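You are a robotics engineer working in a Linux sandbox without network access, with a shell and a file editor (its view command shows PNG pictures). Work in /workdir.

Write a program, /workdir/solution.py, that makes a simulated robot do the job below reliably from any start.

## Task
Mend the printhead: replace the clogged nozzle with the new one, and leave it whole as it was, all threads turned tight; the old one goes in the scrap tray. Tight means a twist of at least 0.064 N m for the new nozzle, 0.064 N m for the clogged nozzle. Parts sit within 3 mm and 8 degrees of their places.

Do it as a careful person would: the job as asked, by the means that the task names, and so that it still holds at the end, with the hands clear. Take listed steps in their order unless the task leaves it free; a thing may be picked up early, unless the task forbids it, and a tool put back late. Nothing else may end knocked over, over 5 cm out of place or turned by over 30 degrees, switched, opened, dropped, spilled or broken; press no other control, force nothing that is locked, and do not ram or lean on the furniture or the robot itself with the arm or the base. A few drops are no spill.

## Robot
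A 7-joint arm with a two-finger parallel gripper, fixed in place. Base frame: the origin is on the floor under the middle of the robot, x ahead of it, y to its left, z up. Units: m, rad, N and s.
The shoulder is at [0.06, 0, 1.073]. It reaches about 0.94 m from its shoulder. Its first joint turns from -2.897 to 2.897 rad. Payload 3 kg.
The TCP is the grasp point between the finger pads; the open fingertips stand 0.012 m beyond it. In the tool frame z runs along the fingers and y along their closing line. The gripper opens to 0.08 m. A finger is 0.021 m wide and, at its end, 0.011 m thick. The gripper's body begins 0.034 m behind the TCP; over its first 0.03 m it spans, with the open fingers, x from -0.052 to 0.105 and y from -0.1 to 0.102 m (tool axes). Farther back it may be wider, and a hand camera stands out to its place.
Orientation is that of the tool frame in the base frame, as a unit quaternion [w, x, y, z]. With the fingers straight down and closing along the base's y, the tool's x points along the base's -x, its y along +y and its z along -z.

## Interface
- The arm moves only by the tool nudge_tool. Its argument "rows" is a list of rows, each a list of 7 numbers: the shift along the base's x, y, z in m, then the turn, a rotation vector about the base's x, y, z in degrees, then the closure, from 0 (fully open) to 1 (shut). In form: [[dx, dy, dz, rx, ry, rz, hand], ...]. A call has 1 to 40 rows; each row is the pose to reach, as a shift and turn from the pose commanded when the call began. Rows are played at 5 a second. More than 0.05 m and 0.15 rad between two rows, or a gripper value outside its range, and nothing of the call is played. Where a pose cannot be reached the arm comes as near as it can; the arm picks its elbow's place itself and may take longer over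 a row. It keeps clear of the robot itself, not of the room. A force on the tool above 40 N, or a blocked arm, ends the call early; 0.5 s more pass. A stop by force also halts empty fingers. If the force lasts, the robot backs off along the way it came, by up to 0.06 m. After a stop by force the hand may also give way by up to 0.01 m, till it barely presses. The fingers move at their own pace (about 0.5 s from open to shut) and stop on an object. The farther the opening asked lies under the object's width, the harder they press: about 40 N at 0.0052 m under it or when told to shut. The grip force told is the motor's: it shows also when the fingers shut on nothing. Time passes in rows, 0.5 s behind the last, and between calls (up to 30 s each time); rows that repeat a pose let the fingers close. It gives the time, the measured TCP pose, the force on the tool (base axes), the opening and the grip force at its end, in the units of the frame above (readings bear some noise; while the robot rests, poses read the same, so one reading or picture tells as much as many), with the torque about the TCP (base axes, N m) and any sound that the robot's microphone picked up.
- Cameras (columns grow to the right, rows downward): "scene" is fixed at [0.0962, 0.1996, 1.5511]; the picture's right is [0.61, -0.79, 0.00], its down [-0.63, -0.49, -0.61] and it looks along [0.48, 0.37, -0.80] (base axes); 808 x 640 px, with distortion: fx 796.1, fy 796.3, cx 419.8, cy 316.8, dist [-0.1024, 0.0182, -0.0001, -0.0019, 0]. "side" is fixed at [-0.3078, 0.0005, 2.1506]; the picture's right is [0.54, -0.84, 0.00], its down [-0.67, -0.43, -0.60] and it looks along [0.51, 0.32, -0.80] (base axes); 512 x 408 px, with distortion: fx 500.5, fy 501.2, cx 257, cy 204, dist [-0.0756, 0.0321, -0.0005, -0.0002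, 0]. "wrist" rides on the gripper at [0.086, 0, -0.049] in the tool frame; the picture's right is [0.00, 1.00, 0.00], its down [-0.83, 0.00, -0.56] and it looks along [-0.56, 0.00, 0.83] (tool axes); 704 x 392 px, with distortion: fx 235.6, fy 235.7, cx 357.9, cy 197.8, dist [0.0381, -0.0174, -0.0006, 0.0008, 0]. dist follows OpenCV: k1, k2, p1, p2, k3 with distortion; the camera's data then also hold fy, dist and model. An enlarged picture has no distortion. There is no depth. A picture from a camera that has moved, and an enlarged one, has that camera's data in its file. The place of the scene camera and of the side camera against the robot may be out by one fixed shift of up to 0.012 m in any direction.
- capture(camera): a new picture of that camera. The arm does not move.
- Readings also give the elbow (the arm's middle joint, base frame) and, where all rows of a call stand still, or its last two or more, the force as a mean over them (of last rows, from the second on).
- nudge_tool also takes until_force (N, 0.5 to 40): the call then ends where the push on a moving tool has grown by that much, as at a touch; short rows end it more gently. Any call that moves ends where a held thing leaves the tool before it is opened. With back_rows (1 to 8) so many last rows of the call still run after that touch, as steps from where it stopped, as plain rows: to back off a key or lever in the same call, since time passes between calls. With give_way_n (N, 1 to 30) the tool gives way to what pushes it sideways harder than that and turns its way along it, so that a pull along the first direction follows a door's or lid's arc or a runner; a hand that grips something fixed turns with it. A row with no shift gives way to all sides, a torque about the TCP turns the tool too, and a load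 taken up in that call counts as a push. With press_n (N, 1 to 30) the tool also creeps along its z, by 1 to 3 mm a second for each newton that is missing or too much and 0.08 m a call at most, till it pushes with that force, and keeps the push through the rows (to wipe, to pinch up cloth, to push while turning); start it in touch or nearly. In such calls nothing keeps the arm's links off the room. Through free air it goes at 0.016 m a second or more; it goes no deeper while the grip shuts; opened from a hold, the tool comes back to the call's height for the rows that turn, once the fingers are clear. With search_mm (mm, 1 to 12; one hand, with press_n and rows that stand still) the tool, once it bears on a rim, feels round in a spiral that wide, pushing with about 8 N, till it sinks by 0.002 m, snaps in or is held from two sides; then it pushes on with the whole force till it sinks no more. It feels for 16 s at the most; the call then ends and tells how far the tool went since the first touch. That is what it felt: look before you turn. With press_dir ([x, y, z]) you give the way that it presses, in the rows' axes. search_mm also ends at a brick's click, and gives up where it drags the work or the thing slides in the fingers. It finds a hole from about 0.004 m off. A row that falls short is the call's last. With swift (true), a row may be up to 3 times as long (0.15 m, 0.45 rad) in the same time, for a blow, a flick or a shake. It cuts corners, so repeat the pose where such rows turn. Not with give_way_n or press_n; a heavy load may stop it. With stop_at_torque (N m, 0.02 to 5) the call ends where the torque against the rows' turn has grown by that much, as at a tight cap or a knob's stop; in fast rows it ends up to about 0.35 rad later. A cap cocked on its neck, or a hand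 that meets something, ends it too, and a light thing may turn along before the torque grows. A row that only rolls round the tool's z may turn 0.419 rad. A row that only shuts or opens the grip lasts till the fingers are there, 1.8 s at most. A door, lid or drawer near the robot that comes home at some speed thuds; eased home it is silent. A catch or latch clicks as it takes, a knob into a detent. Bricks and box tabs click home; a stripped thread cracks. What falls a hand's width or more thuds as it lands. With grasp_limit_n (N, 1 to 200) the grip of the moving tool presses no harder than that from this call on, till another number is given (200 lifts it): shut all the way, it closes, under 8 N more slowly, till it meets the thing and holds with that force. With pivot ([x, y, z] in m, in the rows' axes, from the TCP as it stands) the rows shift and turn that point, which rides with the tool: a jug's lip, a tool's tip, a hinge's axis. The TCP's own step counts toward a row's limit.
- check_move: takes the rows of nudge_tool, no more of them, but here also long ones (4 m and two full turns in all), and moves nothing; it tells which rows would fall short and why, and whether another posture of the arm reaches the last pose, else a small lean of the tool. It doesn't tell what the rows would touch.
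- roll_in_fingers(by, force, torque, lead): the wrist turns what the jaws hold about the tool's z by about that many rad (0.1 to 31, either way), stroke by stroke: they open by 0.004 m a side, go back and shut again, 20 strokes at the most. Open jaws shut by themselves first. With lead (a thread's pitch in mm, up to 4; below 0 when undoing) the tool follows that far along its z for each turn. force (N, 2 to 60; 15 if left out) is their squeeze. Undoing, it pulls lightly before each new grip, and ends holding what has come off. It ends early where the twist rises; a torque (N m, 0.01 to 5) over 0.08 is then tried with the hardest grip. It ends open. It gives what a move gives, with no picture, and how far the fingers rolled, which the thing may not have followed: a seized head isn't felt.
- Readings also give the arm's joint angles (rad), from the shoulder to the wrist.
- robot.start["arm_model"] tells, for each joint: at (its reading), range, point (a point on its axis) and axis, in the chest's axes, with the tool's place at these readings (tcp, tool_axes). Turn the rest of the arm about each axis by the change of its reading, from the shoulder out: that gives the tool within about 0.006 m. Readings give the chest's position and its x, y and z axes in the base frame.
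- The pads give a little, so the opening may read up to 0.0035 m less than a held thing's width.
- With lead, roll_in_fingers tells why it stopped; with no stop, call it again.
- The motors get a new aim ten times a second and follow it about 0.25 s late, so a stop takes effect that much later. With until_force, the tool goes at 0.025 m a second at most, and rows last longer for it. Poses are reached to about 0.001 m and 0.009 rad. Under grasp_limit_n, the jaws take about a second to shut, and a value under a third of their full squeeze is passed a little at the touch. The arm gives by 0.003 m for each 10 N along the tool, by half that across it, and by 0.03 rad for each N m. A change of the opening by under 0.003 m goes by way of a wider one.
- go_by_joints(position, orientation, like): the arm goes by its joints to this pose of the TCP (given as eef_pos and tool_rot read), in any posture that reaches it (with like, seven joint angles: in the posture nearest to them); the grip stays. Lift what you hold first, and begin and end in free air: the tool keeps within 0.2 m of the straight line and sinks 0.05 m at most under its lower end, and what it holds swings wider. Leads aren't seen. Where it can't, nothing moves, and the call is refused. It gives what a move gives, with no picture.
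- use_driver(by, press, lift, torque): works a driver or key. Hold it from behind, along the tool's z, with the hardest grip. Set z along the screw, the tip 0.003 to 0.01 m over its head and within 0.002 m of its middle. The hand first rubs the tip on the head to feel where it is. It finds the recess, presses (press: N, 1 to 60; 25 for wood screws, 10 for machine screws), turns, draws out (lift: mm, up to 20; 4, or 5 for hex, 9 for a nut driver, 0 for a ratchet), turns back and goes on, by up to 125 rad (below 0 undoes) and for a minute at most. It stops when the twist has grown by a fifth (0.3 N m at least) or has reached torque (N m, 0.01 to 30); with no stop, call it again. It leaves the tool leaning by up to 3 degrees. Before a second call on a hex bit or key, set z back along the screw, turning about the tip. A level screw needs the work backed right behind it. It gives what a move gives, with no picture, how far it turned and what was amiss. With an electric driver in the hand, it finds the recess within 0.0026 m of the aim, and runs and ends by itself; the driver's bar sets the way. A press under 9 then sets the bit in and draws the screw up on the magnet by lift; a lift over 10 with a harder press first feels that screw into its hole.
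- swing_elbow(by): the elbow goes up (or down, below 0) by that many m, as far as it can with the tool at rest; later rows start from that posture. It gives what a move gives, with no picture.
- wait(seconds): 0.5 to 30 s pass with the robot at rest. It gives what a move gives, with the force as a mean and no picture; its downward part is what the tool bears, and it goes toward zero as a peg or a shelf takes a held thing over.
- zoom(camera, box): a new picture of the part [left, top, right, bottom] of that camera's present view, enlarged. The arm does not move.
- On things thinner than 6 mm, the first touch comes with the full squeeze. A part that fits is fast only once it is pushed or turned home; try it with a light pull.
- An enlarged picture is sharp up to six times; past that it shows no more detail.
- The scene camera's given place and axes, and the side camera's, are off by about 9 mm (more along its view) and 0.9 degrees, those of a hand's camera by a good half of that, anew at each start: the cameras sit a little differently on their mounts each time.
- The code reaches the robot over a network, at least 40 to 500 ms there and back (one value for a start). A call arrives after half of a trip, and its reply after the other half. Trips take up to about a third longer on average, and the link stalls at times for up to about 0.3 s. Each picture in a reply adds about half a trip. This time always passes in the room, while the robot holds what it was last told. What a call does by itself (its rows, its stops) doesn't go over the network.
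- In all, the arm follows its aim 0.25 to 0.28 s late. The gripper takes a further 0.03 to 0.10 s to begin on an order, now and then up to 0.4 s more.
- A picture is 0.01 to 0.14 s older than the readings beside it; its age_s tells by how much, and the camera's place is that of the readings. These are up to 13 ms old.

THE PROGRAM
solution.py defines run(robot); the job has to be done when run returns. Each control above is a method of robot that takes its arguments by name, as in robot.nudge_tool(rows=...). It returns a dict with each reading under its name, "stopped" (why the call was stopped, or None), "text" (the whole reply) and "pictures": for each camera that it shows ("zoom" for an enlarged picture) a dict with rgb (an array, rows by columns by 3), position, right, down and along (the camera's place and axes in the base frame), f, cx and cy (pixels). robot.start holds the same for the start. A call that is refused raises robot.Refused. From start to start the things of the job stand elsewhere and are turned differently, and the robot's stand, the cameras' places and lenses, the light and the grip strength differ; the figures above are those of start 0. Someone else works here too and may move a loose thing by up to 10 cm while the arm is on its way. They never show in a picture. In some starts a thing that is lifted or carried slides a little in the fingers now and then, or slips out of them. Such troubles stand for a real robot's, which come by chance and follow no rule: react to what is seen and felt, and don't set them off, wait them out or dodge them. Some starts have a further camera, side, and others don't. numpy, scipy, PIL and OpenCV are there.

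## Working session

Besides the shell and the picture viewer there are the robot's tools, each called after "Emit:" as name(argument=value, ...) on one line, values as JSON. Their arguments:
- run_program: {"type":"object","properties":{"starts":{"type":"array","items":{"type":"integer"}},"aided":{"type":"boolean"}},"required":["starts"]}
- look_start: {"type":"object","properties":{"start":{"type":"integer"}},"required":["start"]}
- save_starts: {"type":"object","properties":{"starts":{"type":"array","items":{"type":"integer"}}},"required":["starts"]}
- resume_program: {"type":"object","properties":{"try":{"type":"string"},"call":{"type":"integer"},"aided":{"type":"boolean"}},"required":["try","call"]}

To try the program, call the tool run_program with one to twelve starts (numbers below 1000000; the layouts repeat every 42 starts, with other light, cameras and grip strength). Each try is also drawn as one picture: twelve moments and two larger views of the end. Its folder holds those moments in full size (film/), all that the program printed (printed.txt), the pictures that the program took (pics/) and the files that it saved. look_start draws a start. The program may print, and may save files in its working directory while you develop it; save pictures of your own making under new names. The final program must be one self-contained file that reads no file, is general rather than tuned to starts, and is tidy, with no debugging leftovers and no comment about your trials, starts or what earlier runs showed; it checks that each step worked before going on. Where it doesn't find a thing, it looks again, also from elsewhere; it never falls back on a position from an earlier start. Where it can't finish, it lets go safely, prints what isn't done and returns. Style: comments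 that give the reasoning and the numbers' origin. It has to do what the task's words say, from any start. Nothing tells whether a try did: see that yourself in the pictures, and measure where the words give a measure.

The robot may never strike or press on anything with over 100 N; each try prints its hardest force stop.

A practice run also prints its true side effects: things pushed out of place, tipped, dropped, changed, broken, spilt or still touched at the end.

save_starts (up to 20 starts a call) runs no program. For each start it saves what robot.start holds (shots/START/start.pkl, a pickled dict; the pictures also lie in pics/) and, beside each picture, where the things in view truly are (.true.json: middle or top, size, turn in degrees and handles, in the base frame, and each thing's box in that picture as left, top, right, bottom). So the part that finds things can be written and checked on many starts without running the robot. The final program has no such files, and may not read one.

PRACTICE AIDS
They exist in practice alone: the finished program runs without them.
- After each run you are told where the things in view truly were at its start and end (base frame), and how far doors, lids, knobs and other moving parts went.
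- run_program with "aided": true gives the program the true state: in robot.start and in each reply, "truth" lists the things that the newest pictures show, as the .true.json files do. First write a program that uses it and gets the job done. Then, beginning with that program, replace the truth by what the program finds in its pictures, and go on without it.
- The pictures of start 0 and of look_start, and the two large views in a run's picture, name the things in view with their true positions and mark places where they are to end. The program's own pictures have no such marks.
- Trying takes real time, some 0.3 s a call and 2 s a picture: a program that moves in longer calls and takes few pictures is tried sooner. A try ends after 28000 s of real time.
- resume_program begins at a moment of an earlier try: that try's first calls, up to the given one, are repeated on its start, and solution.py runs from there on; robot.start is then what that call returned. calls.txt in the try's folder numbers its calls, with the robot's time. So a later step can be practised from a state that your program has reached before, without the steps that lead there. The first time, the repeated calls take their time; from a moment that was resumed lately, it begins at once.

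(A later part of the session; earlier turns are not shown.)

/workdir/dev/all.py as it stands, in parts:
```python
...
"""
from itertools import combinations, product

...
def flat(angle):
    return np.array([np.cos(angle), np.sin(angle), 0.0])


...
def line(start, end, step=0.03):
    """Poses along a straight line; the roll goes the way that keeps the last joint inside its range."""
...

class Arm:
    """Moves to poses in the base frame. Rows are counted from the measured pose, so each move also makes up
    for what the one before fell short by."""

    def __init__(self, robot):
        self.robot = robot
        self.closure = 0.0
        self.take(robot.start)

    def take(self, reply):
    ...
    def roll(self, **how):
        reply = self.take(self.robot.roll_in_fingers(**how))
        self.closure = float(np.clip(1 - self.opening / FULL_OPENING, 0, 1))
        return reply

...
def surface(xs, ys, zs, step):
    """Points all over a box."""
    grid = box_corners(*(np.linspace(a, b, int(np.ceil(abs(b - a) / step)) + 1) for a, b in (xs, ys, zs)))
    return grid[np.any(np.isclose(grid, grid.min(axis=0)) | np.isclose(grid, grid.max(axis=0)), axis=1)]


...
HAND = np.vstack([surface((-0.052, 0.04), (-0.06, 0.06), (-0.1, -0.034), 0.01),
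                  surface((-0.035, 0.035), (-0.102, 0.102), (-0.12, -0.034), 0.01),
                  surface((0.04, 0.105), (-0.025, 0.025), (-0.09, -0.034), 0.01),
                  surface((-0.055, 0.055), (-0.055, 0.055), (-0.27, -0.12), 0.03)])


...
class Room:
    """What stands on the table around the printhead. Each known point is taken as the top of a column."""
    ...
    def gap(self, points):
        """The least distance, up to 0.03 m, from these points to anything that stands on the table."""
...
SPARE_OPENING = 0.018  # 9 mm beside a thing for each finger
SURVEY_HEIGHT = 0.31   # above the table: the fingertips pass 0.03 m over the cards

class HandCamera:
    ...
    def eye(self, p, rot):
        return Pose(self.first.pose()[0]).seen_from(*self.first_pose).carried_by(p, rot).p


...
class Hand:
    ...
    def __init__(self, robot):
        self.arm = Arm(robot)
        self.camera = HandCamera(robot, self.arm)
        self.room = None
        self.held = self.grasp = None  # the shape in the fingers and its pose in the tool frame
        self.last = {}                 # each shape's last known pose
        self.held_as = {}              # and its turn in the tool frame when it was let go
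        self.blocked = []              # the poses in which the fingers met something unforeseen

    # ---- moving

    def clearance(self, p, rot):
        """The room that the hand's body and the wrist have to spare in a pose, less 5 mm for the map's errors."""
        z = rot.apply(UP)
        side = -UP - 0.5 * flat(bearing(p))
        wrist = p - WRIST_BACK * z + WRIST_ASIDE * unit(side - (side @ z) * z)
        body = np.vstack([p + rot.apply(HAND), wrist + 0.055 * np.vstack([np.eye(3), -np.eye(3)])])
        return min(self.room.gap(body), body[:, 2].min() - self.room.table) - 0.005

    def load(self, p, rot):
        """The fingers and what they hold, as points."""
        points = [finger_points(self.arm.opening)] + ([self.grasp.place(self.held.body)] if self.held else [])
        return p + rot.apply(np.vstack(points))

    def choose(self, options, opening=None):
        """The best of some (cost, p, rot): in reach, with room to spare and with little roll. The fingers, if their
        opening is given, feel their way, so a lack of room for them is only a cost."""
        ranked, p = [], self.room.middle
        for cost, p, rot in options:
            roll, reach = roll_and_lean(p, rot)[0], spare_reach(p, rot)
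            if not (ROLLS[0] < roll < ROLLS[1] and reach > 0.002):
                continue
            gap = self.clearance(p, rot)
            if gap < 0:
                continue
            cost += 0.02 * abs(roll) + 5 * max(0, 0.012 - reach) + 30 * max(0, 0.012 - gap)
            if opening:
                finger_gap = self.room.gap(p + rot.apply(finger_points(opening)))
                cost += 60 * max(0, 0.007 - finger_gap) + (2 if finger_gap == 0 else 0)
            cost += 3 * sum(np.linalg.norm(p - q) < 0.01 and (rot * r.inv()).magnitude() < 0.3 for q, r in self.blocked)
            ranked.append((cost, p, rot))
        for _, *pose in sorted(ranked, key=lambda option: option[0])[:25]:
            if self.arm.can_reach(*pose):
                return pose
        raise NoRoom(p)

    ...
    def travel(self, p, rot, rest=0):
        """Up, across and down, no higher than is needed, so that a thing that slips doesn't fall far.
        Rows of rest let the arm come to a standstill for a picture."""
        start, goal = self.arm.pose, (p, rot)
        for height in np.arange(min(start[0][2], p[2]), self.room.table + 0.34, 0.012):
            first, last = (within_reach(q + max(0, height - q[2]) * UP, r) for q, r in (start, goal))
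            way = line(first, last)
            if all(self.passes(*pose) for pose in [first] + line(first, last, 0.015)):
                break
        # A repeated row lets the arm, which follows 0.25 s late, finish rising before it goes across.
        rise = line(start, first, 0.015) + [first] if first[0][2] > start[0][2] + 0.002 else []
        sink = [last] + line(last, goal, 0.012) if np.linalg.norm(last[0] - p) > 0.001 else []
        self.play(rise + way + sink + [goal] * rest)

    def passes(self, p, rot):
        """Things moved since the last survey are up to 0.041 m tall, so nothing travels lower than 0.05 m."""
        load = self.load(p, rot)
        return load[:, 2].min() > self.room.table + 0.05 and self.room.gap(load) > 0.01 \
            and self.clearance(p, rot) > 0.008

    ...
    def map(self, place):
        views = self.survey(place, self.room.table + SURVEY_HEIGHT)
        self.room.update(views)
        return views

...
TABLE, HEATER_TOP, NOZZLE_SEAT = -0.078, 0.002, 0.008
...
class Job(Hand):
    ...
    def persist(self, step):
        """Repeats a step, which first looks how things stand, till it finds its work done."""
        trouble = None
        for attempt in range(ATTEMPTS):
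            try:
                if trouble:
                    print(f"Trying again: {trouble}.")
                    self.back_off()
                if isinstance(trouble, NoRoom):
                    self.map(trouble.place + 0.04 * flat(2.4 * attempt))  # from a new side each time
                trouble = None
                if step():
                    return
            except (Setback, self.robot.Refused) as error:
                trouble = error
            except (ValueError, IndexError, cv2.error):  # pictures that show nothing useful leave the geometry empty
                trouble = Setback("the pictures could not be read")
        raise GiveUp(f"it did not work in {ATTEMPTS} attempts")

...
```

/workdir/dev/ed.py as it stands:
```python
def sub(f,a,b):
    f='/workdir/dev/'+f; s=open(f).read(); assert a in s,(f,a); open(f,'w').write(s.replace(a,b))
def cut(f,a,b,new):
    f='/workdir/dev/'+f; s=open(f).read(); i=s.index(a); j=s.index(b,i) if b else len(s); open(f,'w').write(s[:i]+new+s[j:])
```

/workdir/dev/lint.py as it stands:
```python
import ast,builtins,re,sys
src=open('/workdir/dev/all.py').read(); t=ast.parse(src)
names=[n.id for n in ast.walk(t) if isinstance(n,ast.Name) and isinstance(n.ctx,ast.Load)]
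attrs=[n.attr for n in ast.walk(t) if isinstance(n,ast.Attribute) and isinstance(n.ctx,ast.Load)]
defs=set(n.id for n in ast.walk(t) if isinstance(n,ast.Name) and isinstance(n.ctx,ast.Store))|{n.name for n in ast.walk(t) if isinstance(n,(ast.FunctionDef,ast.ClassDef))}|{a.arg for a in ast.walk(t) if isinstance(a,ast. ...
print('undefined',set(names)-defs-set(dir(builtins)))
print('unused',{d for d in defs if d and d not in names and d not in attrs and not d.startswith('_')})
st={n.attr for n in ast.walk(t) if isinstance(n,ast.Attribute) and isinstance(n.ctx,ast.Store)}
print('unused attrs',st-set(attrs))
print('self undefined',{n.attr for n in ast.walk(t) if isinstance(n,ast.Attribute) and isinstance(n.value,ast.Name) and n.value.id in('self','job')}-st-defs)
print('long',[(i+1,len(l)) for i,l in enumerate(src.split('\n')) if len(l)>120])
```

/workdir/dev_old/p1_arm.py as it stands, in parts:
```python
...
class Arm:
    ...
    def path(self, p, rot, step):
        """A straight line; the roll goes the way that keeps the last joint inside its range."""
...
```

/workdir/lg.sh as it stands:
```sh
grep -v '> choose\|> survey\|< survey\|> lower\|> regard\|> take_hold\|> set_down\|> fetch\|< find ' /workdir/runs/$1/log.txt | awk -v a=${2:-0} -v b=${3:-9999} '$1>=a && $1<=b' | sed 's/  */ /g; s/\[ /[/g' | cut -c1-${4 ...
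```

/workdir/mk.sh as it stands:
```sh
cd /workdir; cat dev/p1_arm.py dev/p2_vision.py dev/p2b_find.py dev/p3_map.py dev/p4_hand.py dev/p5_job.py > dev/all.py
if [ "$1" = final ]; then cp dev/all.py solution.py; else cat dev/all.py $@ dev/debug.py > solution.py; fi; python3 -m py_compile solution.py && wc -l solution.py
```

```bash
cd /workdir; sh lg.sh 033_start5 0 9999 170 | grep -B8 -A3 'not in the fingers' | head -30; echo; sh lg.sh 033_start14 0 9999 170 | grep '! choose\|! look\|HARNESS\|~ new\|< inspect\|< choose\|! fit_new\|! lower' | sed -n '/HARNESS/,$p' | head -60; cat > dev/t_ik.py <<'EOF'
import numpy as np, pickle, sys, glob
from scipy.spatial.transform import Rotation as R
M=pickle.load(open('/workdir/shots/5/start.pkl','rb'))['arm_model']
P=np.array(M['point'])+[0,0,1.073]; A=np.array(M['axis']); A/=np.linalg.norm(A,axis=1,keepdims=True); T=np.array(M['tcp'])+[0,0,1.073]; TA=R.from_matrix(np.array(M['tool_axes']).T)
def fk(q):
    rot=R.identity(); t=np.zeros(3); pts=[];ax=[]
    for p,a,d in zip(P,A,q-np.array(M['at'])):
        pts.append(rot.apply(p)+t); ax.append(rot.apply(a))
        r=R.from_rotvec(a*d); t=t+rot.apply(p-r.apply(p)); rot=rot*r
    return np.array(pts),np.array(ax),rot.apply(T)+t,rot*TA
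if __name__=='__main__':
    for f in sorted(glob.glob('/workdir/runs/033*/joints.txt')):
        D=np.loadtxt(f); print(f); last=None
        for d in D:
            pts,ax,p,rot=fk(d[9:]); z=rot.apply([0,0,1]); S=pts[1]; e=(pts[4]-S)/np.linalg.norm(pts[4]-S); v=pts[3]-S; v-=v@e*e; up=np.array([0,0,1])-e[2]*e
            sw=np.arctan2(np.cross(up,v)@e,up@v)
            if z[2]>-0.95 and p[2]<0.85 and (last is None or np.linalg.norm(z-last)>0.05):
                last=z; print(int(d[0]),np.round(p,3),np.round(z,2),'err',round(np.linalg.norm(p-d[2:5])*1e3),'swivel',round(sw,2),'q3 q5 q6',d[11],d[13],d[14],'W',np.round(pts[4],3),'a6',np.round(ax[5],2))
EOF
python3 dev/t_ik.py
```

```text
110 308 grasp P([-0.5 -0. 5.2] ax[0.996 0.003 0.091]) tilt 95.2 world P([384. 640.5 749.1] ax[0.298 -0.955 -0.006]) ([0.382, 0.646, 0.748], 'tilt', 90, 'yaw', -163.0)
111 310 ~ new nozzle [0.382, 0.646, 0.748] -> [0.383, 0.646, 0.797] tilt 90
112 310 grasp P([-0.5 -0. 5.2] ax[0.996 0.003 0.091]) tilt 95.2 world P([384.7 640.8 798.3] ax[0.298 -0.955 -0.006]) ([0.383, 0.646, 0.797], 'tilt', 90, 'yaw', -163.0)
112 310 > mount
112 310 > park
113 310 < choose ([292.8 654.7 755.2], z[-0.03 -0.17 -0.98]x[-0.17 -0.97 0.17])
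114 317 ~ new nozzle [0.383, 0.646, 0.797] -> [0.344, 0.652, 0.748] tilt 90
114 317 . nudge {} -> [0.2928, 0.6541, 0.8102] F [0.7, 0.7, 0.4] op 0.0001 | stopped in row 5: the held thing left the tool; the commande 
114 317 ! park Setback('the new nozzle is not in the fingers')
114 317 ! mount Setback('the new nozzle is not in the fingers')
114 317 ! fit_new Setback('the new nozzle is not in the fingers')
116 321 . nudge {'until_force': 15} -> [0.2933, 0.654, 0.8503] F [-0.4, -1.0, -0.1] op 0.0341 | 
116 321 > fit_new
116 321 > locate new nozzle

116 277 HARNESS dropped new nozzle [376.7 610.6 820.9]
116 277 ! fit_new Setback('the new nozzle is not in the fingers')
135 311 < inspect P([341.8 660. 748.1] ax[0.999 0.04 0.01 ])
135 311 ! choose NoRoom('the hand has no room there')
135 311 ! fit_new NoRoom('the hand has no room there')
163 367 < inspect P([341.6 659.8 748.3] ax[0.999 0.042 -0.006])
163 367 ! choose NoRoom('the hand has no room there')
163 367 ! fit_new NoRoom('the hand has no room there')
191 424 < inspect P([341.7 660.1 748. ] ax[0.999 0.037 0.01 ])
191 424 ! choose NoRoom('the hand has no room there')
191 424 ! fit_new NoRoom('the hand has no room there')
219 481 < inspect P([341.6 659.9 748.3] ax[0.999 0.043 0.009])
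219 481 ! choose NoRoom('the hand has no room there')
219 481 ! fit_new NoRoom('the hand has no room there')
247 534 < inspect P([341.5 659.8 748.4] ax[0.999 0.042 -0.004])
247 534 ! choose NoRoom('the hand has no room there')
247 534 ! fit_new NoRoom('the hand has no room there')
275 587 < inspect P([341.5 659.9 748.3] ax[0.999 0.038 -0.002])
275 587 ! choose NoRoom('the hand has no room there')
275 587 ! fit_new NoRoom('the hand has no room there')
303 642 < inspect P([341.5 659.9 748.1] ax[0.999 0.036 0.006])
304 642 < choose ([341.6 658.2 755.3], z[-0.01 0.34 -0.94]x[0.03 -0.94 -0.34])
312 660 ! lower Setback('the hand met something on its way down')
312 660 ! fit_new Setback('the hand met something on its way down')
330 694 < inspect P([341.7 660. 747.9] ax[0.999 0.042 0.007])
330 694 ! choose NoRoom('the hand has no room there')
330 694 ! fit_new NoRoom('the hand has no room there')
358 752 < inspect P([341.8 659.8 748.5] ax[0.999 0.044 -0.005])
358 752 ! choose NoRoom('the hand has no room there')
358 752 ! fit_new NoRoom('the hand has no room there')
386 813 < inspect P([341.7 659.8 748.3] ax[0.999 0.042 0.009])
386 813 ! choose NoRoom('the hand has no room there')
386 813 ! fit_new NoRoom('the hand has no room there')
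413 869 < inspect P([341.7 659.9 748.4] ax[0.999 0.038 0.008])
413 869 ! choose NoRoom('the hand has no room there')
413 869 ! fit_new NoRoom('the hand has no room there')
441 929 < inspect P([341.6 660. 748. ] ax[0.999 0.036 0.006])
441 929 ! choose NoRoom('the hand has no room there')
441 929 ! fit_new NoRoom('the hand has no room there')
468 988 < inspect P([341.8 659.8 748.3] ax[0.999 0.038 -0.008])
468 988 ! choose NoRoom('the hand has no room there')
468 988 ! fit_new NoRoom('the hand has no room there')
495 1040 < inspect P([341.7 660. 748. ] ax[0.999 0.037 0.005])
496 1040 < choose ([341.8 658.3 755.3], z[-0.01 0.34 -0.94]x[0.04 -0.94 -0.34])
505 1060 ~ new nozzle [0.336, 0.66, 0.748] -> [0.342, 0.66, 0.748] tilt 91
506 1062 ~ new nozzle [0.342, 0.66, 0.748] -> [0.342, 0.66, 0.797] tilt 91
508 1062 < choose ([404.2 416. 755.3], z[-0.26 0.22 -0.94]x[-0.72 0.6 0.34])
509 1074 ~ new nozzle [0.342, 0.66, 0.797] -> [0.401, 0.418, 0.802] tilt 91
511 1078 ~ new nozzle [0.4, 0.417, 0.802] -> [0.401, 0.42, 0.748] tilt 91
512 1079 ~ new nozzle [0.401, 0.42, 0.748] -> [0.391, 0.428, 0.748] tilt 90
529 1114 < inspect P([387.7 423.8 748. ] ax[-0.637 -0.77 -0.04 ])
530 1114 < choose ([389.3 425.8 756.1], z[-0.32 -0.39 -0.87]x[-0.55 -0.67 0.5 ])
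541 1136 ~ new nozzle [0.391, 0.428, 0.748] -> [0.391, 0.429, 0.798] tilt 89
543 1136 < choose ([438.5 528.3 756.1], z[-0.38 -0.32 -0.87]x[-0.66 -0.56 0.5 ])
544 1144 ~ new nozzle [0.391, 0.429, 0.798] -> [0.442, 0.531, 0.804] tilt 90
546 1147 ~ new nozzle [0.442, 0.53, 0.804] -> [0.44, 0.529, 0.748] tilt 90
547 1149 ~ new nozzle [0.44, 0.529, 0.748] -> [0.435, 0.536, 0.748] tilt 90
548 1151 ~ new nozzle [0.435, 0.536, 0.748] -> [0.439, 0.531, 0.748] tilt 90
564 1180 < inspect P([434.7 527.2 748.2] ax[-0.771 -0.637 -0.007])
565 1180 < choose ([433.7 526.3 754.7], z[0.2 0.16 -0.97]x[-0.74 -0.61 -0.26])
/workdir/runs/033_start14/joints.txt
59 [0.142 0.605 0.83 ] [ 0.23  0.45 -0.86] err 0 swivel -0.21 q3 q5 q6 -0.405 -1.183 -0.052 W [0.171 0.469 1.006] a6 [-0.44 -0.75 -0.5 ]
114 [0.377 0.61  0.821] [ 0.24 -0.42 -0.87] err 1 swivel -0.63 q3 q5 q6 -0.724 0.246 1.269 W [0.281 0.625 1.024] a6 [-0.82  0.4  -0.42]
306 [0.343 0.659 0.783] [-0.01  0.34 -0.94] err 1 swivel 0.15 q3 q5 q6 0.204 0.082 0.284 W [0.299 0.518 0.953] a6 [-0.84  0.5   0.2 ]
509 [0.404 0.414 0.81 ] [-0.27  0.22 -0.94] err 0 swivel -0.2 q3 q5 q6 -0.417 0.885 0.735 W [0.375 0.356 1.025] a6 [-0.09  0.96  0.25]
532 [0.389 0.426 0.783] [-0.32 -0.39 -0.86] err 1 swivel -0.47 q3 q5 q6 -0.649 0.487 1.274 W [0.389 0.467 1.004] a6 [-0.58  0.8  -0.15]
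544 [0.44  0.53  0.812] [-0.38 -0.32 -0.87] err 1 swivel -0.5 q3 q5 q6 -0.572 0.564 1.59 W [0.459 0.548 1.036] a6 [-0.62  0.78 -0.01]
580 [0.288 0.504 0.849] [-0.92  0.31 -0.25] err 1 swivel -0.34 q3 q5 q6 -0.466 1.302 1.817 W [0.446 0.409 0.978] a6 [0.18 0.89 0.42]
/workdir/runs/033_start23/joints.txt
58 [0.325 0.606 0.831] [ 0.12 -0.32 -0.94] err 1 swivel 0.06 q3 q5 q6 0.077 -0.304 1.168 W [0.283 0.591 1.051] a6 [-0.97  0.16 -0.18]
113 [0.171 0.429 0.823] [-0.12 -0.46 -0.88] err 1 swivel -0.29 q3 q5 q6 -0.646 0.319 1.077 W [0.157 0.457 1.046] a6 [-0.89  0.45 -0.11]
274 [0.476 0.576 0.782] [-0.17 -0.3  -0.94] err 1 swivel -0.62 q3 q5 q6 -0.648 0.572 1.484 W [0.449 0.582 1.005] a6 [-0.7   0.71 -0.1 ]
286 [0.418 0.518 0.81 ] [-0.26 -0.22 -0.94] err 0 swivel -0.6 q3 q5 q6 -0.754 0.702 1.309 W [0.402 0.519 1.034] a6 [-0.54  0.84 -0.04]
309 [0.417 0.521 0.783] [ 0.27  0.22 -0.94] err 0 swivel -0.59 q3 q5 q6 -0.752 1.285 0.363 W [0.278 0.465 0.951] a6 [-0.18  0.97  0.17]
326 [0.288 0.509 0.849] [-0.84 -0.42 -0.33] err 1 swivel -0.54 q3 q5 q6 -0.585 0.904 2.262 W [0.447 0.564 0.999] a6 [-0.51  0.83  0.24]
/workdir/runs/033_start5/joints.txt
59 [0.578 0.49  0.837] [ 0.04  0.5  -0.87] err 1 swivel 0.05 q3 q5 q6 0.079 0.834 0.408 W [0.481 0.388 1.013] a6 [-0.01  0.87  0.5 ]
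135 [0.345 0.649 0.785] [ 0.04 -0.34 -0.94] err 1 swivel -0.47 q3 q5 q6 -0.517 0.319 1.33 W [0.293 0.646 1.004] a6 [-0.87  0.45 -0.2 ]
225 [0.488 0.551 0.834] [-0.85  0.46 -0.26] err 1 swivel -0.26 q3 q5 q6 -0.271 1.326 1.868 W [0.618 0.407 0.946] a6 [0.15 0.69 0.71]
```

```bash
cd /workdir; cat > dev/t_ik2.py <<'EOF'
import sys; sys.path.insert(0,'/workdir/dev')
from t_ik import *
from all import line
def solve(q,p,rot,gain=0,pref=None):
    for _ in range(3):
        pts,ax,t,r=fk(q)
        J=np.vstack([np.cross(ax,t-pts).T,ax.T]); e=np.concatenate([p-t,(rot*r.inv()).as_rotvec()])
        q=q+J.T@np.linalg.solve(J@J.T+1e-5*np.eye(6),e)
    return q
def sw(q):
    pts=fk(q)[0]; S=pts[1]; e=(pts[4]-S)/np.linalg.norm(pts[4]-S); v=pts[3]-S; v-=v@e*e; up=np.array([0,0,1])-e[2]*e
    return np.arctan2(np.cross(up,v)@e,up@v)
for f in sorted(glob.glob('/workdir/runs/033*/joints.txt'))[1:]:
    D=np.loadtxt(f); print(f)
    for a,b in zip(D,D[1:]):
        if b[1]!=0: continue
        ra,rb=[R.from_quat(np.roll(d[5:9],-1)) for d in (a,b)]
        if rb.apply([0,0,1])[2]>-0.97 and (rb*ra.inv()).magnitude()>0.3:
            q=a[9:]
            for p,r in line((a[2:5],ra),(b[2:5],rb)): q=solve(q,p,r)
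            print(int(b[0]),'swivel before %.2f true %.2f minnorm %.2f'%(sw(a[9:]),sw(b[9:]),sw(q)),'Werr',round(np.linalg.norm(fk(q)[0][4]-fk(b[9:])[0][4])*1e3), np.round(b[9:],2))
EOF
python3 dev/t_ik2.py
```

```text
/workdir/runs/033_start23/joints.txt
14 swivel before -0.03 true 0.01 minnorm 0.01 Werr 4 [ 1.08  0.2   0.04  2.54 -0.15 -0.04  0.12]
16 swivel before 0.01 true 0.09 minnorm 0.09 Werr 0 [ 0.45  0.16  0.6   2.53 -0.64  0.06 -1.6 ]
58 swivel before 0.18 true 0.06 minnorm 0.02 Werr 2 [ 1.16  0.8   0.08  1.47 -0.3   1.17 -0.52]
113 swivel before -0.17 true -0.29 minnorm -0.29 Werr 1 [ 1.97  0.49 -0.65  2.2   0.32  1.08 -0.23]
274 swivel before -0.80 true -0.62 minnorm -0.65 Werr 1 [ 1.27  1.27 -0.65  0.89  0.57  1.48 -0.29]
286 swivel before -0.64 true -0.60 minnorm -0.59 Werr 0 [ 1.52  0.96 -0.75  1.52  0.7   1.31 -0.13]
309 swivel before -0.82 true -0.59 minnorm -0.60 Werr 0 [ 1.8   0.91 -0.75  1.97  1.28  0.36 -0.54]
323 swivel before -0.59 true -0.50 minnorm -0.53 Werr 1 [ 1.27  1.13 -0.56  1.09  0.87  2.27  0.27]
/workdir/runs/033_start5/joints.txt
14 swivel before -0.12 true 0.03 minnorm 0.02 Werr 2 [ 0.86  0.51  0.05  2.02 -0.08  0.18  0.06]
16 swivel before 0.03 true 0.21 minnorm 0.22 Werr 1 [ 0.43  0.49  0.46  2.02 -0.64  0.27 -1.64]
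59 swivel before 0.05 true 0.05 minnorm 0.05 Werr 1 [ 0.68  0.71  0.08  1.76  0.83  0.41 -1.48]
135 swivel before -0.67 true -0.47 minnorm -0.48 Werr 1 [ 1.5   1.17 -0.52  1.04  0.32  1.33 -0.64]
209 swivel before -0.70 true -0.36 minnorm -0.37 Werr 1 [ 1.67  0.89 -0.46  1.69  0.83  0.48 -0.71]
222 swivel before -0.37 true -0.27 minnorm -0.26 Werr 0 [ 0.78  1.18 -0.29  0.99  1.34  1.88  0.84]
```

```bash
cd /workdir; cat > /tmp/t.py <<'EOF'
import sys; sys.path.insert(0,'/workdir/dev')
from t_ik import *
np.set_printoptions(precision=3,suppress=True)
for q in ([1.693, 0.812, -0.464, 1.778, -0.346, 0.36, -1.768],[1.688, 0.834, -0.461, 1.766, -0.346, 0.344, -1.756],[1.674, 0.92, -0.452, 1.731, -0.353, 0.304, -1.724]):
    pts,ax,p,rot=fk(np.array(q)); W=pts[4]; f=ax[4]; a=ax[5]; n=np.cross(a,f)
    tip=np.array([0.114,0.548,0.868]); d=tip-W
    print(p,W,f,a,'tip in (f,a,n)',d@f,d@a,d@n)
d=np.load('/workdir/runs/031_start5/map209.npz') if 0 else None
import glob; print(sorted(glob.glob('/workdir/runs/031_start5/map*'))) 
for m in sorted(glob.glob('/workdir/runs/031_start5/map*'))[1::3]:
    P=np.load(m)['points']; s=(np.abs(P[:,0]-0.114)<0.025)&(np.abs(P[:,1]-0.548)<0.03); print(m[-10:],s.sum(), P[s,2].max() if s.any() else None)
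EOF
python3 /tmp/t.py
```

```text
[0.29  0.666 0.812] [0.207 0.545 0.983] [ 0.38   0.503 -0.777] [-0.867 -0.101 -0.489] tip in (f,a,n) 0.05549799819970752 0.13687604344787996 0.013029545383040134
[0.29  0.668 0.804] [0.209 0.546 0.974] [ 0.381  0.495 -0.781] [-0.865 -0.107 -0.49 ] tip in (f,a,n) 0.04808673449439759 0.1337327560123246 0.00861283969740687
[0.291 0.666 0.764] [0.212 0.545 0.937] [ 0.387  0.453 -0.803] [-0.858 -0.143 -0.493] tip in (f,a,n) 0.01886303046656525 0.11763392015628152 -0.012992244173252935
['/workdir/runs/031_start5/map009.npz', '/workdir/runs/031_start5/map021.npz', '/workdir/runs/031_start5/map072.npz', '/workdir/runs/031_start5/map089.npz', '/workdir/runs/031_start5/map127.npz', '/workdir/runs/031_start5/map155.npz', '/workdir/runs/031_start5/map182.npz', '/workdir/runs/031_start5/map209.npz', '/workdir/runs/031_start5/map242.npz', '/workdir/runs/031_start5/map279.npz', '/workdir/runs/031_start5/map332.npz']
map021.npz 1811 0.88312954
map127.npz 2328 0.87722385
map209.npz 2327 0.87769914
map332.npz 475 0.8465637
```

```bash
cd /workdir; python3 - <<'EOF'
import pickle,numpy as np
for n in range(0,30):
    d=pickle.load(open(f'/workdir/shots/{n}/start.pkl','rb'))
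    if n==0: print(d.keys())
    print(n,d['chest position'],d['chest axes'][0],d['arm_model']['point'][1],d['eef_pos'],d['joint angles'],list(d['pictures']))
EOF
```

```text
dict_keys(['stopped', 'text', 'clock', 'eef_pos', 'tool_rot', 'contact_force', 'moment', 'opening', 'grip_force', 'joint angles', 'elbow', 'chest position', 'chest axes', 'pictures', 'arm_model'])
0 [-0.0, 0.0, 1.073] [1.0, -0.0004, 0.0] [0.06, 0.0, 0.0] [0.4663, 0.1337, 1.051] [0.304, -0.339, 0.014, 2.485, 0.005, 0.993, 0.314] ['scene', 'wrist', 'side']
1 [-0.0, -0.0, 1.073] [1.0, -0.0004, 0.0] [0.06, 0.0, 0.0] [0.484, 0.0303, 1.0382] [0.058, -0.33, 0.014, 2.513, 0.005, 0.958, 0.068] ['scene', 'wrist', 'side']
2 [0.0001, 0.0002, 1.0732] [1.0, -0.0004, 0.0] [0.06, 0.0, 0.0] [0.4023, 0.2819, 1.0959] [0.679, -0.333, 0.009, 2.361, 0.003, 1.114, 0.688] ['scene', 'wrist', 'side']
3 [0.0001, 0.0001, 1.073] [1.0, -0.0004, 0.0] [0.06, 0.0, 0.0] [0.4115, 0.0201, 1.0586] [0.056, -0.606, 0.0, 2.683, 0.0, 1.065, 0.058] ['scene', 'wrist', 'side']
4 [0.0, -0.0, 1.0732] [1.0, 0.0, 0.0] [0.06, 0.0, 0.0] [0.1468, 0.4784, 1.0353] [1.388, -0.14, 0.003, 2.33, 0.0, 0.953, 1.391] ['scene', 'wrist', 'side']
5 [-0.0, 0.0001, 1.0729] [1.0, 0.0, 0.0] [0.06, 0.0, 0.0] [0.0561, 0.4191, 1.1117] [1.117, -0.463, 0.412, 2.396, 0.194, 1.182, 1.414] ['scene', 'wrist', 'side']
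6 [-0.0001, -0.0, 1.0728] [1.0, -0.0004, 0.0] [0.06, 0.0, 0.0] [0.1001, 0.4326, 1.0376] [1.279, -0.307, 0.194, 2.489, 0.072, 0.955, 1.422] ['scene', 'wrist', 'side']
7 [0.0, 0.0002, 1.0729] [1.0, -0.0004, 0.0] [0.06, 0.0, 0.0] [0.3874, 0.0376, 1.113] [0.223, -0.731, -0.093, 2.621, -0.065, 1.25, 0.176] ['scene', 'wrist', 'side']
8 [0.0, -0.0001, 1.0729] [1.0, 0.0, 0.0] [0.06, 0.0, 0.0] [0.3292, 0.3112, 1.1127] [1.023, -0.452, -0.148, 2.419, -0.07, 1.173, 0.918] ['scene', 'wrist', 'side']
9 [0.0, 0.0, 1.073] [1.0, -0.0004, 0.0] [0.06, 0.0, 0.0] [0.1295, 0.3866, 1.1062] [1.37, -0.504, 0.021, 2.482, 0.01, 1.164, 1.384] ['scene', 'wrist', 'side']
10 [0.0, -0.0, 1.0731] [1.0, 0.0, 0.0] [0.06, 0.0, 0.0] [0.4588, -0.1577, 1.043] [-0.024, -0.344, -0.34, 2.494, -0.136, 0.979, -0.269] ['scene', 'wrist', 'side']
11 [0.0001, 0.0, 1.073] [1.0, -0.0004, 0.0] [0.06, 0.0, 0.0] [0.3075, 0.3752, 1.1106] [1.271, -0.337, -0.258, 2.314, -0.093, 1.155, 1.065] ['scene', 'wrist', 'side']
12 [-0.0, 0.0002, 1.0729] [1.0, -0.0004, 0.0] [0.06, 0.0, 0.0] [0.4664, 0.1762, 1.0496] [0.401, -0.29, 0.009, 2.443, 0.003, 0.988, 0.408] ['scene', 'wrist', 'side']
13 [-0.0001, -0.0, 1.0731] [1.0, 0.0, 0.0] [0.06, 0.0, 0.0] [0.3048, 0.4695, 1.0856] [1.059, -0.065, 0.031, 2.107, 0.002, 1.1, 1.089] ['scene', 'wrist', 'side']
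14 [0.0001, -0.0, 1.0731] [1.0, 0.0, 0.0] [0.06, 0.0, 0.0] [-0.0883, 0.4293, 1.0415] [1.381, -0.279, 0.504, 2.419, 0.162, 0.976, 1.778] ['scene', 'wrist', 'side']
15 [0.0001, 0.0, 1.073] [1.0, 0.0, 0.0] [0.06, 0.0, 0.0] [0.5128, -0.1146, 1.0265] [0.269, -0.213, -0.506, 2.4, -0.127, 0.932, -0.152] ['scene', 'wrist', 'side']
16 [0.0001, 0.0002, 1.0731] [1.0, -0.0004, 0.0] [0.06, 0.0, 0.0] [0.1261, 0.4861, 1.0653] [1.323, -0.162, 0.11, 2.271, 0.021, 1.033, 1.421] ['scene', 'wrist', 'side']
17 [0.0, -0.0001, 1.073] [1.0, -0.0004, 0.0] [0.06, 0.0, 0.0] [0.4225, 0.1806, 1.1035] [0.454, -0.463, 0.007, 2.456, 0.003, 1.148, 0.461] ['scene', 'wrist', 'side']
18 [0.0001, -0.0001, 1.0729] [1.0, 0.0, 0.0] [0.06, 0.0, 0.0] [0.4004, 0.3912, 1.0497] [0.843, -0.063, 0.012, 2.201, 0.0, 1.004, 0.855] ['scene', 'wrist', 'side']
19 [0.0001, -0.0003, 1.073] [1.0, -0.0004, 0.0] [0.06, 0.0, 0.0] [0.0222, 0.5259, 1.0399] [1.511, -0.026, 0.133, 2.185, 0.003, 0.984, 1.641] ['scene', 'wrist', 'side']
20 [-0.0001, 0.0, 1.0729] [1.0, -0.0004, 0.0] [0.06, 0.0, 0.0] [0.2651, 0.4067, 1.0329] [1.091, -0.229, 0.012, 2.429, 0.003, 0.941, 1.101] ['scene', 'wrist', 'side']
21 [-0.0, -0.0001, 1.0729] [1.0, 0.0, 0.0] [0.06, 0.0, 0.0] [0.0285, 0.4703, 1.1241] [1.012, -0.319, 0.567, 2.22, 0.182, 1.199, 1.489] ['scene', 'wrist', 'side']
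22 [0.0, 0.0, 1.0731] [1.0, 0.0, 0.0] [0.06, 0.0, 0.0] [0.4597, 0.0423, 1.0978] [0.086, -0.469, 0.019, 2.477, 0.009, 1.134, 0.098] ['scene', 'wrist', 'side']
23 [-0.0001, -0.0001, 1.0729] [1.0, 0.0, 0.0] [0.06, 0.0, 0.0] [-0.0028, 0.3809, 1.0686] [1.183, -0.567, 0.508, 2.564, 0.297, 1.103, 1.485] ['scene', 'wrist', 'side']
24 [-0.0, -0.0001, 1.073] [1.0, -0.0004, 0.0] [0.06, 0.0, 0.0] [0.0522, 0.4772, 1.0292] [1.079, -0.182, 0.497, 2.365, 0.106, 0.939, 1.506] ['scene', 'wrist', 'side']
25 [0.0001, 0.0001, 1.0731] [1.0, -0.0004, 0.0] [0.06, 0.0, 0.0] [0.3589, 0.2813, 1.0946] [0.873, -0.44, -0.106, 2.457, -0.051, 1.122, 0.798] ['scene', 'wrist', 'side']
26 [-0.0001, 0.0001, 1.0729] [1.0, -0.0004, 0.0] [0.06, 0.0, 0.0] [0.2354, 0.3855, 1.0282] [1.124, -0.321, 0.021, 2.532, 0.009, 0.93, 1.138] ['scene', 'wrist', 'side']
27 [0.0, -0.0, 1.0729] [1.0, 0.0, 0.0] [0.06, 0.0, 0.0] [0.4992, 0.1832, 1.0911] [0.389, -0.23, 0.005, 2.272, 0.002, 1.098, 0.394] ['scene', 'wrist', 'side']
28 [0.0001, 0.0001, 1.073] [1.0, -0.0004, 0.0] [0.06, 0.0, 0.0] [0.2127, 0.4513, 1.1188] [1.239, -0.246, 0.007, 2.218, 0.002, 1.171, 1.244] ['scene', 'wrist', 'side']
29 [-0.0001, -0.0001, 1.073] [1.0, 0.0, 0.0] [0.06, 0.0, 0.0] [0.4729, 0.0608, 1.0769] [0.126, -0.4, 0.019, 2.473, 0.009, 1.068, 0.14] ['scene', 'wrist', 'side']
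```

```bash
cd /workdir; cat > /tmp/e4.py <<'EOF'
exec(open('/workdir/dev/ed.py').read())
sub('p1_arm.py','from itertools import combinations, product','from itertools import combinations, islice, product')
sub('p1_arm.py','''class Arm:
''','''class Links:
    """Foresees the arm's posture. The arm follows its rows by the smallest steps of its joints; so does this."""

    def __init__(self, start):
        model, chest = start["arm_model"], np.array(start["chest axes"])
        self.at = np.array(model["at"])
        self.points = start["chest position"] + np.vstack([model["point"], model["tcp"]]) @ chest
        self.axes = np.vstack([model["axis"], model["tool_axes"]]) @ chest

    def placed(self, joints):
        """The seven joints' points and then the TCP; the joints' axes and then the tool's three."""
        points, axes = self.points.copy(), self.axes.copy()
        for i in reversed(range(7)):
            turn = cv2.Rodrigues(axes[i] * (joints[i] - self.at[i]))[0].T
            points[i + 1:] = points[i] + (points[i + 1:] - points[i]) @ turn
            axes[i + 1:] = axes[i + 1:] @ turn
        return points, axes

    def wrists(self, joints, poses):
        """For each pose of a way: the wrist's centre, and the axes of the fifth and sixth joints with their normal."""
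        points, axes = self.placed(joints)
        for p, rot in poses:
            jacobian = np.vstack([np.cross(axes[:7], points[7] - points[:7]).T, axes[:7].T])
            miss = np.append(p - points[7], cv2.Rodrigues(rot.as_matrix() @ axes[7:])[0])
            joints = joints + jacobian.T @ np.linalg.solve(jacobian @ jacobian.T + 0.0005 * np.eye(6), miss)
            points, axes = self.placed(joints)
            yield points[4], np.array([axes[4], axes[5], np.cross(axes[4], axes[5])])


class Arm:
''')
sub('p1_arm.py','''        self.robot = robot
        self.closure = 0.0
''','''        self.robot, self.links = robot, Links(robot.start)
        self.closure = 0.0
''')
sub('p3_map.py','''                  surface((-0.055, 0.055), (-0.055, 0.055), (-0.27, -0.12), 0.03)])
''','''                  surface((-0.055, 0.055), (-0.055, 0.055), (-0.29, -0.12), 0.03)])
# The forearm about the wrist's centre, in the axes that Links.wrists gives: it bulges 0.135 m to one side.
FOREARM = surface((-0.27, 0.055), (-0.055, 0.135), (-0.055, 0.055), 0.02)
''')
cut('p4_hand.py','    def clearance(self, p, rot):','    def load(self','''    def room_for(self, points):
        return min(self.room.gap(points), points[:, 2].min() - self.room.table)

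    def clearance(self, p, rot):
        """The room that the hand's body has to spare in a pose."""
        return self.room_for(p + rot.apply(HAND)) - self.margin

    def forearm_fits(self, way, last):
        """Whether the forearm is clear in so many last poses of a way from here. Its touch would not be felt,
        so it keeps off by more than half the spacing of its points."""
        wrists = list(self.arm.links.wrists(self.arm.joints, way))[-last:]
        return all(self.room_for(centre + FOREARM @ axes) > 0.012 for centre, axes in wrists)

''')
sub('p4_hand.py','''        self.blocked = []              # the poses in which the fingers met something unforeseen
''','''        self.blocked = []              # the poses in which the fingers met something unforeseen
        self.margin = MAP_ERROR
''')
sub('p4_hand.py','''SURVEY_HEIGHT = 0.31 ''','''MAP_ERROR = 0.005      # the scatter of a survey's points
SURVEY_HEIGHT = 0.31 ''')
sub('p4_hand.py','''        for _, *pose in sorted(ranked, key=lambda option: option[0])[:25]:
''','''        poses = (pose for _, *pose in sorted(ranked, key=lambda option: option[0]))
        for pose in islice((pose for pose in poses if self.forearm_fits(line(self.arm.pose, pose), 1)), 25):
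''')
sub('p4_hand.py','''            if all(self.passes(*pose) for pose in [first] + line(first, last, 0.015)):
''','''            if all(self.passes(*pose) for pose in [first] + line(first, last, 0.015)) \\
                    and self.forearm_fits(line(start, first) + way, len(way)):
''')
sub('p5_job.py','''        trouble = None
        for attempt''','''        trouble, self.margin = None, MAP_ERROR
        for attempt''')
sub('p5_job.py','''                    self.map(trouble.place + 0.04 * flat(2.4 * attempt))  # from a new side each time
''','''                    self.map(trouble.place + 0.04 * flat(2.4 * attempt))  # from a new side each time
                    self.margin = max(self.margin - 0.001, 0.001)  # the last mm are left to the sense of touch
''')
EOF
python3 /tmp/e4.py; sh mk.sh; python3 dev/lint.py; cat > dev/t_ik3.py <<'EOF'
import sys; sys.path.insert(0,'/workdir/dev')
from all import *
import pickle,glob,time
from t_ik import fk
L=Links(pickle.load(open('/workdir/shots/5/start.pkl','rb')))
errs=[];t0=time.time();n=0
for f in sorted(glob.glob('/workdir/runs/033*/joints.txt')):
    D=np.loadtxt(f)
    for a,b in zip(D,D[1:]):
        if b[1]!=0: continue
        ra,rb=[Rotation.from_quat(np.roll(d[5:9],-1)) for d in (a,b)]
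        way=line((a[2:5],ra),(b[2:5],rb)); n+=len(way)
        c,ax=list(L.wrists(a[9:],way))[-1]; pts,A,_,_=fk(b[9:])
        errs.append((np.linalg.norm(c+0.13*ax[1]-pts[4]-0.13*A[5]),f[-16:-11],b[0],b[9:]))
e=np.array([x[0] for x in errs]); print(len(e),np.percentile(e,[50,90,99,100])*1e3,(time.time()-t0)/n)
for x in sorted(errs,key=lambda x:-x[0])[:8]: print(x)
# true forearm gaps to the map
for f in sorted(glob.glob('/workdir/runs/033*/joints.txt')):
    m=np.load(f.replace('joints.txt','map021.npz')); room=Room(m['middle'],m['middle'][2]+TABLE); room.points=m['points']
    out=[]
    for d in np.loadtxt(f):
        P,A=L.placed(d[9:]); g=room.gap(P[4]+FOREARM@np.array([A[4],A[5],np.cross(A[4],A[5])]))
        if g<0.03: out.append((int(d[0]),round(g*1e3)))
    print(f,out)
m=np.load('/workdir/runs/031_start5/map209.npz'); room=Room(m['middle'],m['middle'][2]+TABLE); room.points=m['points']
for q in ([1.693, 0.812, -0.464, 1.778, -0.346, 0.36, -1.768],[1.674, 0.92, -0.452, 1.731, -0.353, 0.304, -1.724]):
    P,A=L.placed(q); print(room.gap(P[4]+FOREARM@np.array([A[4],A[5],np.cross(A[4],A[5])])))
EOF
python3 dev/t_ik3.py
```

```text
1637 solution.py
undefined set()
unused {'run'}
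unused attrs set()
self undefined set()
long []
862 [  0.76724336   2.0074157   11.23380661 133.66322761] 0.0012338974215756037
(np.float64(0.13366322761153787), 'art23', np.float64(301.0), array([ 1.574,  0.654, -0.649,  1.885,  0.546,  0.785, -1.915]))
(np.float64(0.047915786907964206), 'art14', np.float64(55.0), array([ 0.253,  0.553,  0.911,  2.169, -0.693,  0.744, -2.279]))
(np.float64(0.047901949443746525), 'art23', np.float64(54.0), array([ 0.239,  0.562,  0.927,  2.166, -0.693,  0.754, -2.285]))
(np.float64(0.04413257422618041), 'art23', np.float64(159.0), array([ 2.532,  0.202, -1.047,  2.621,  0.403,  0.447,  1.286]))
(np.float64(0.03087040435085095), 'art23', np.float64(157.0), array([ 2.52 ,  0.22 , -1.038,  2.608,  0.435,  0.456, -0.309]))
(np.float64(0.02474075238117575), 'art23', np.float64(177.0), array([ 1.023,  0.714, -0.093,  1.733,  0.099,  0.695, -3.313]))
(np.float64(0.023188143071685145), 'art23', np.float64(155.0), array([ 2.484,  0.176, -1.012,  2.627,  0.339,  0.443, -1.813]))
(np.float64(0.012862363015413806), 'art14', np.float64(62.0), array([ 1.958,  0.813, -0.677,  2.044, -1.194, -0.264, -1.428]))
/workdir/runs/033_start14/joints.txt [(312, 13), (313, 13), (504, 8), (505, 8), (572, 23), (573, 22), (574, 22)]
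/workdir/runs/033_start23/joints.txt [(315, 15), (316, 18), (317, 17), (318, 18), (319, 18)]
/workdir/runs/033_start5/joints.txt []
0.0
0.0
```

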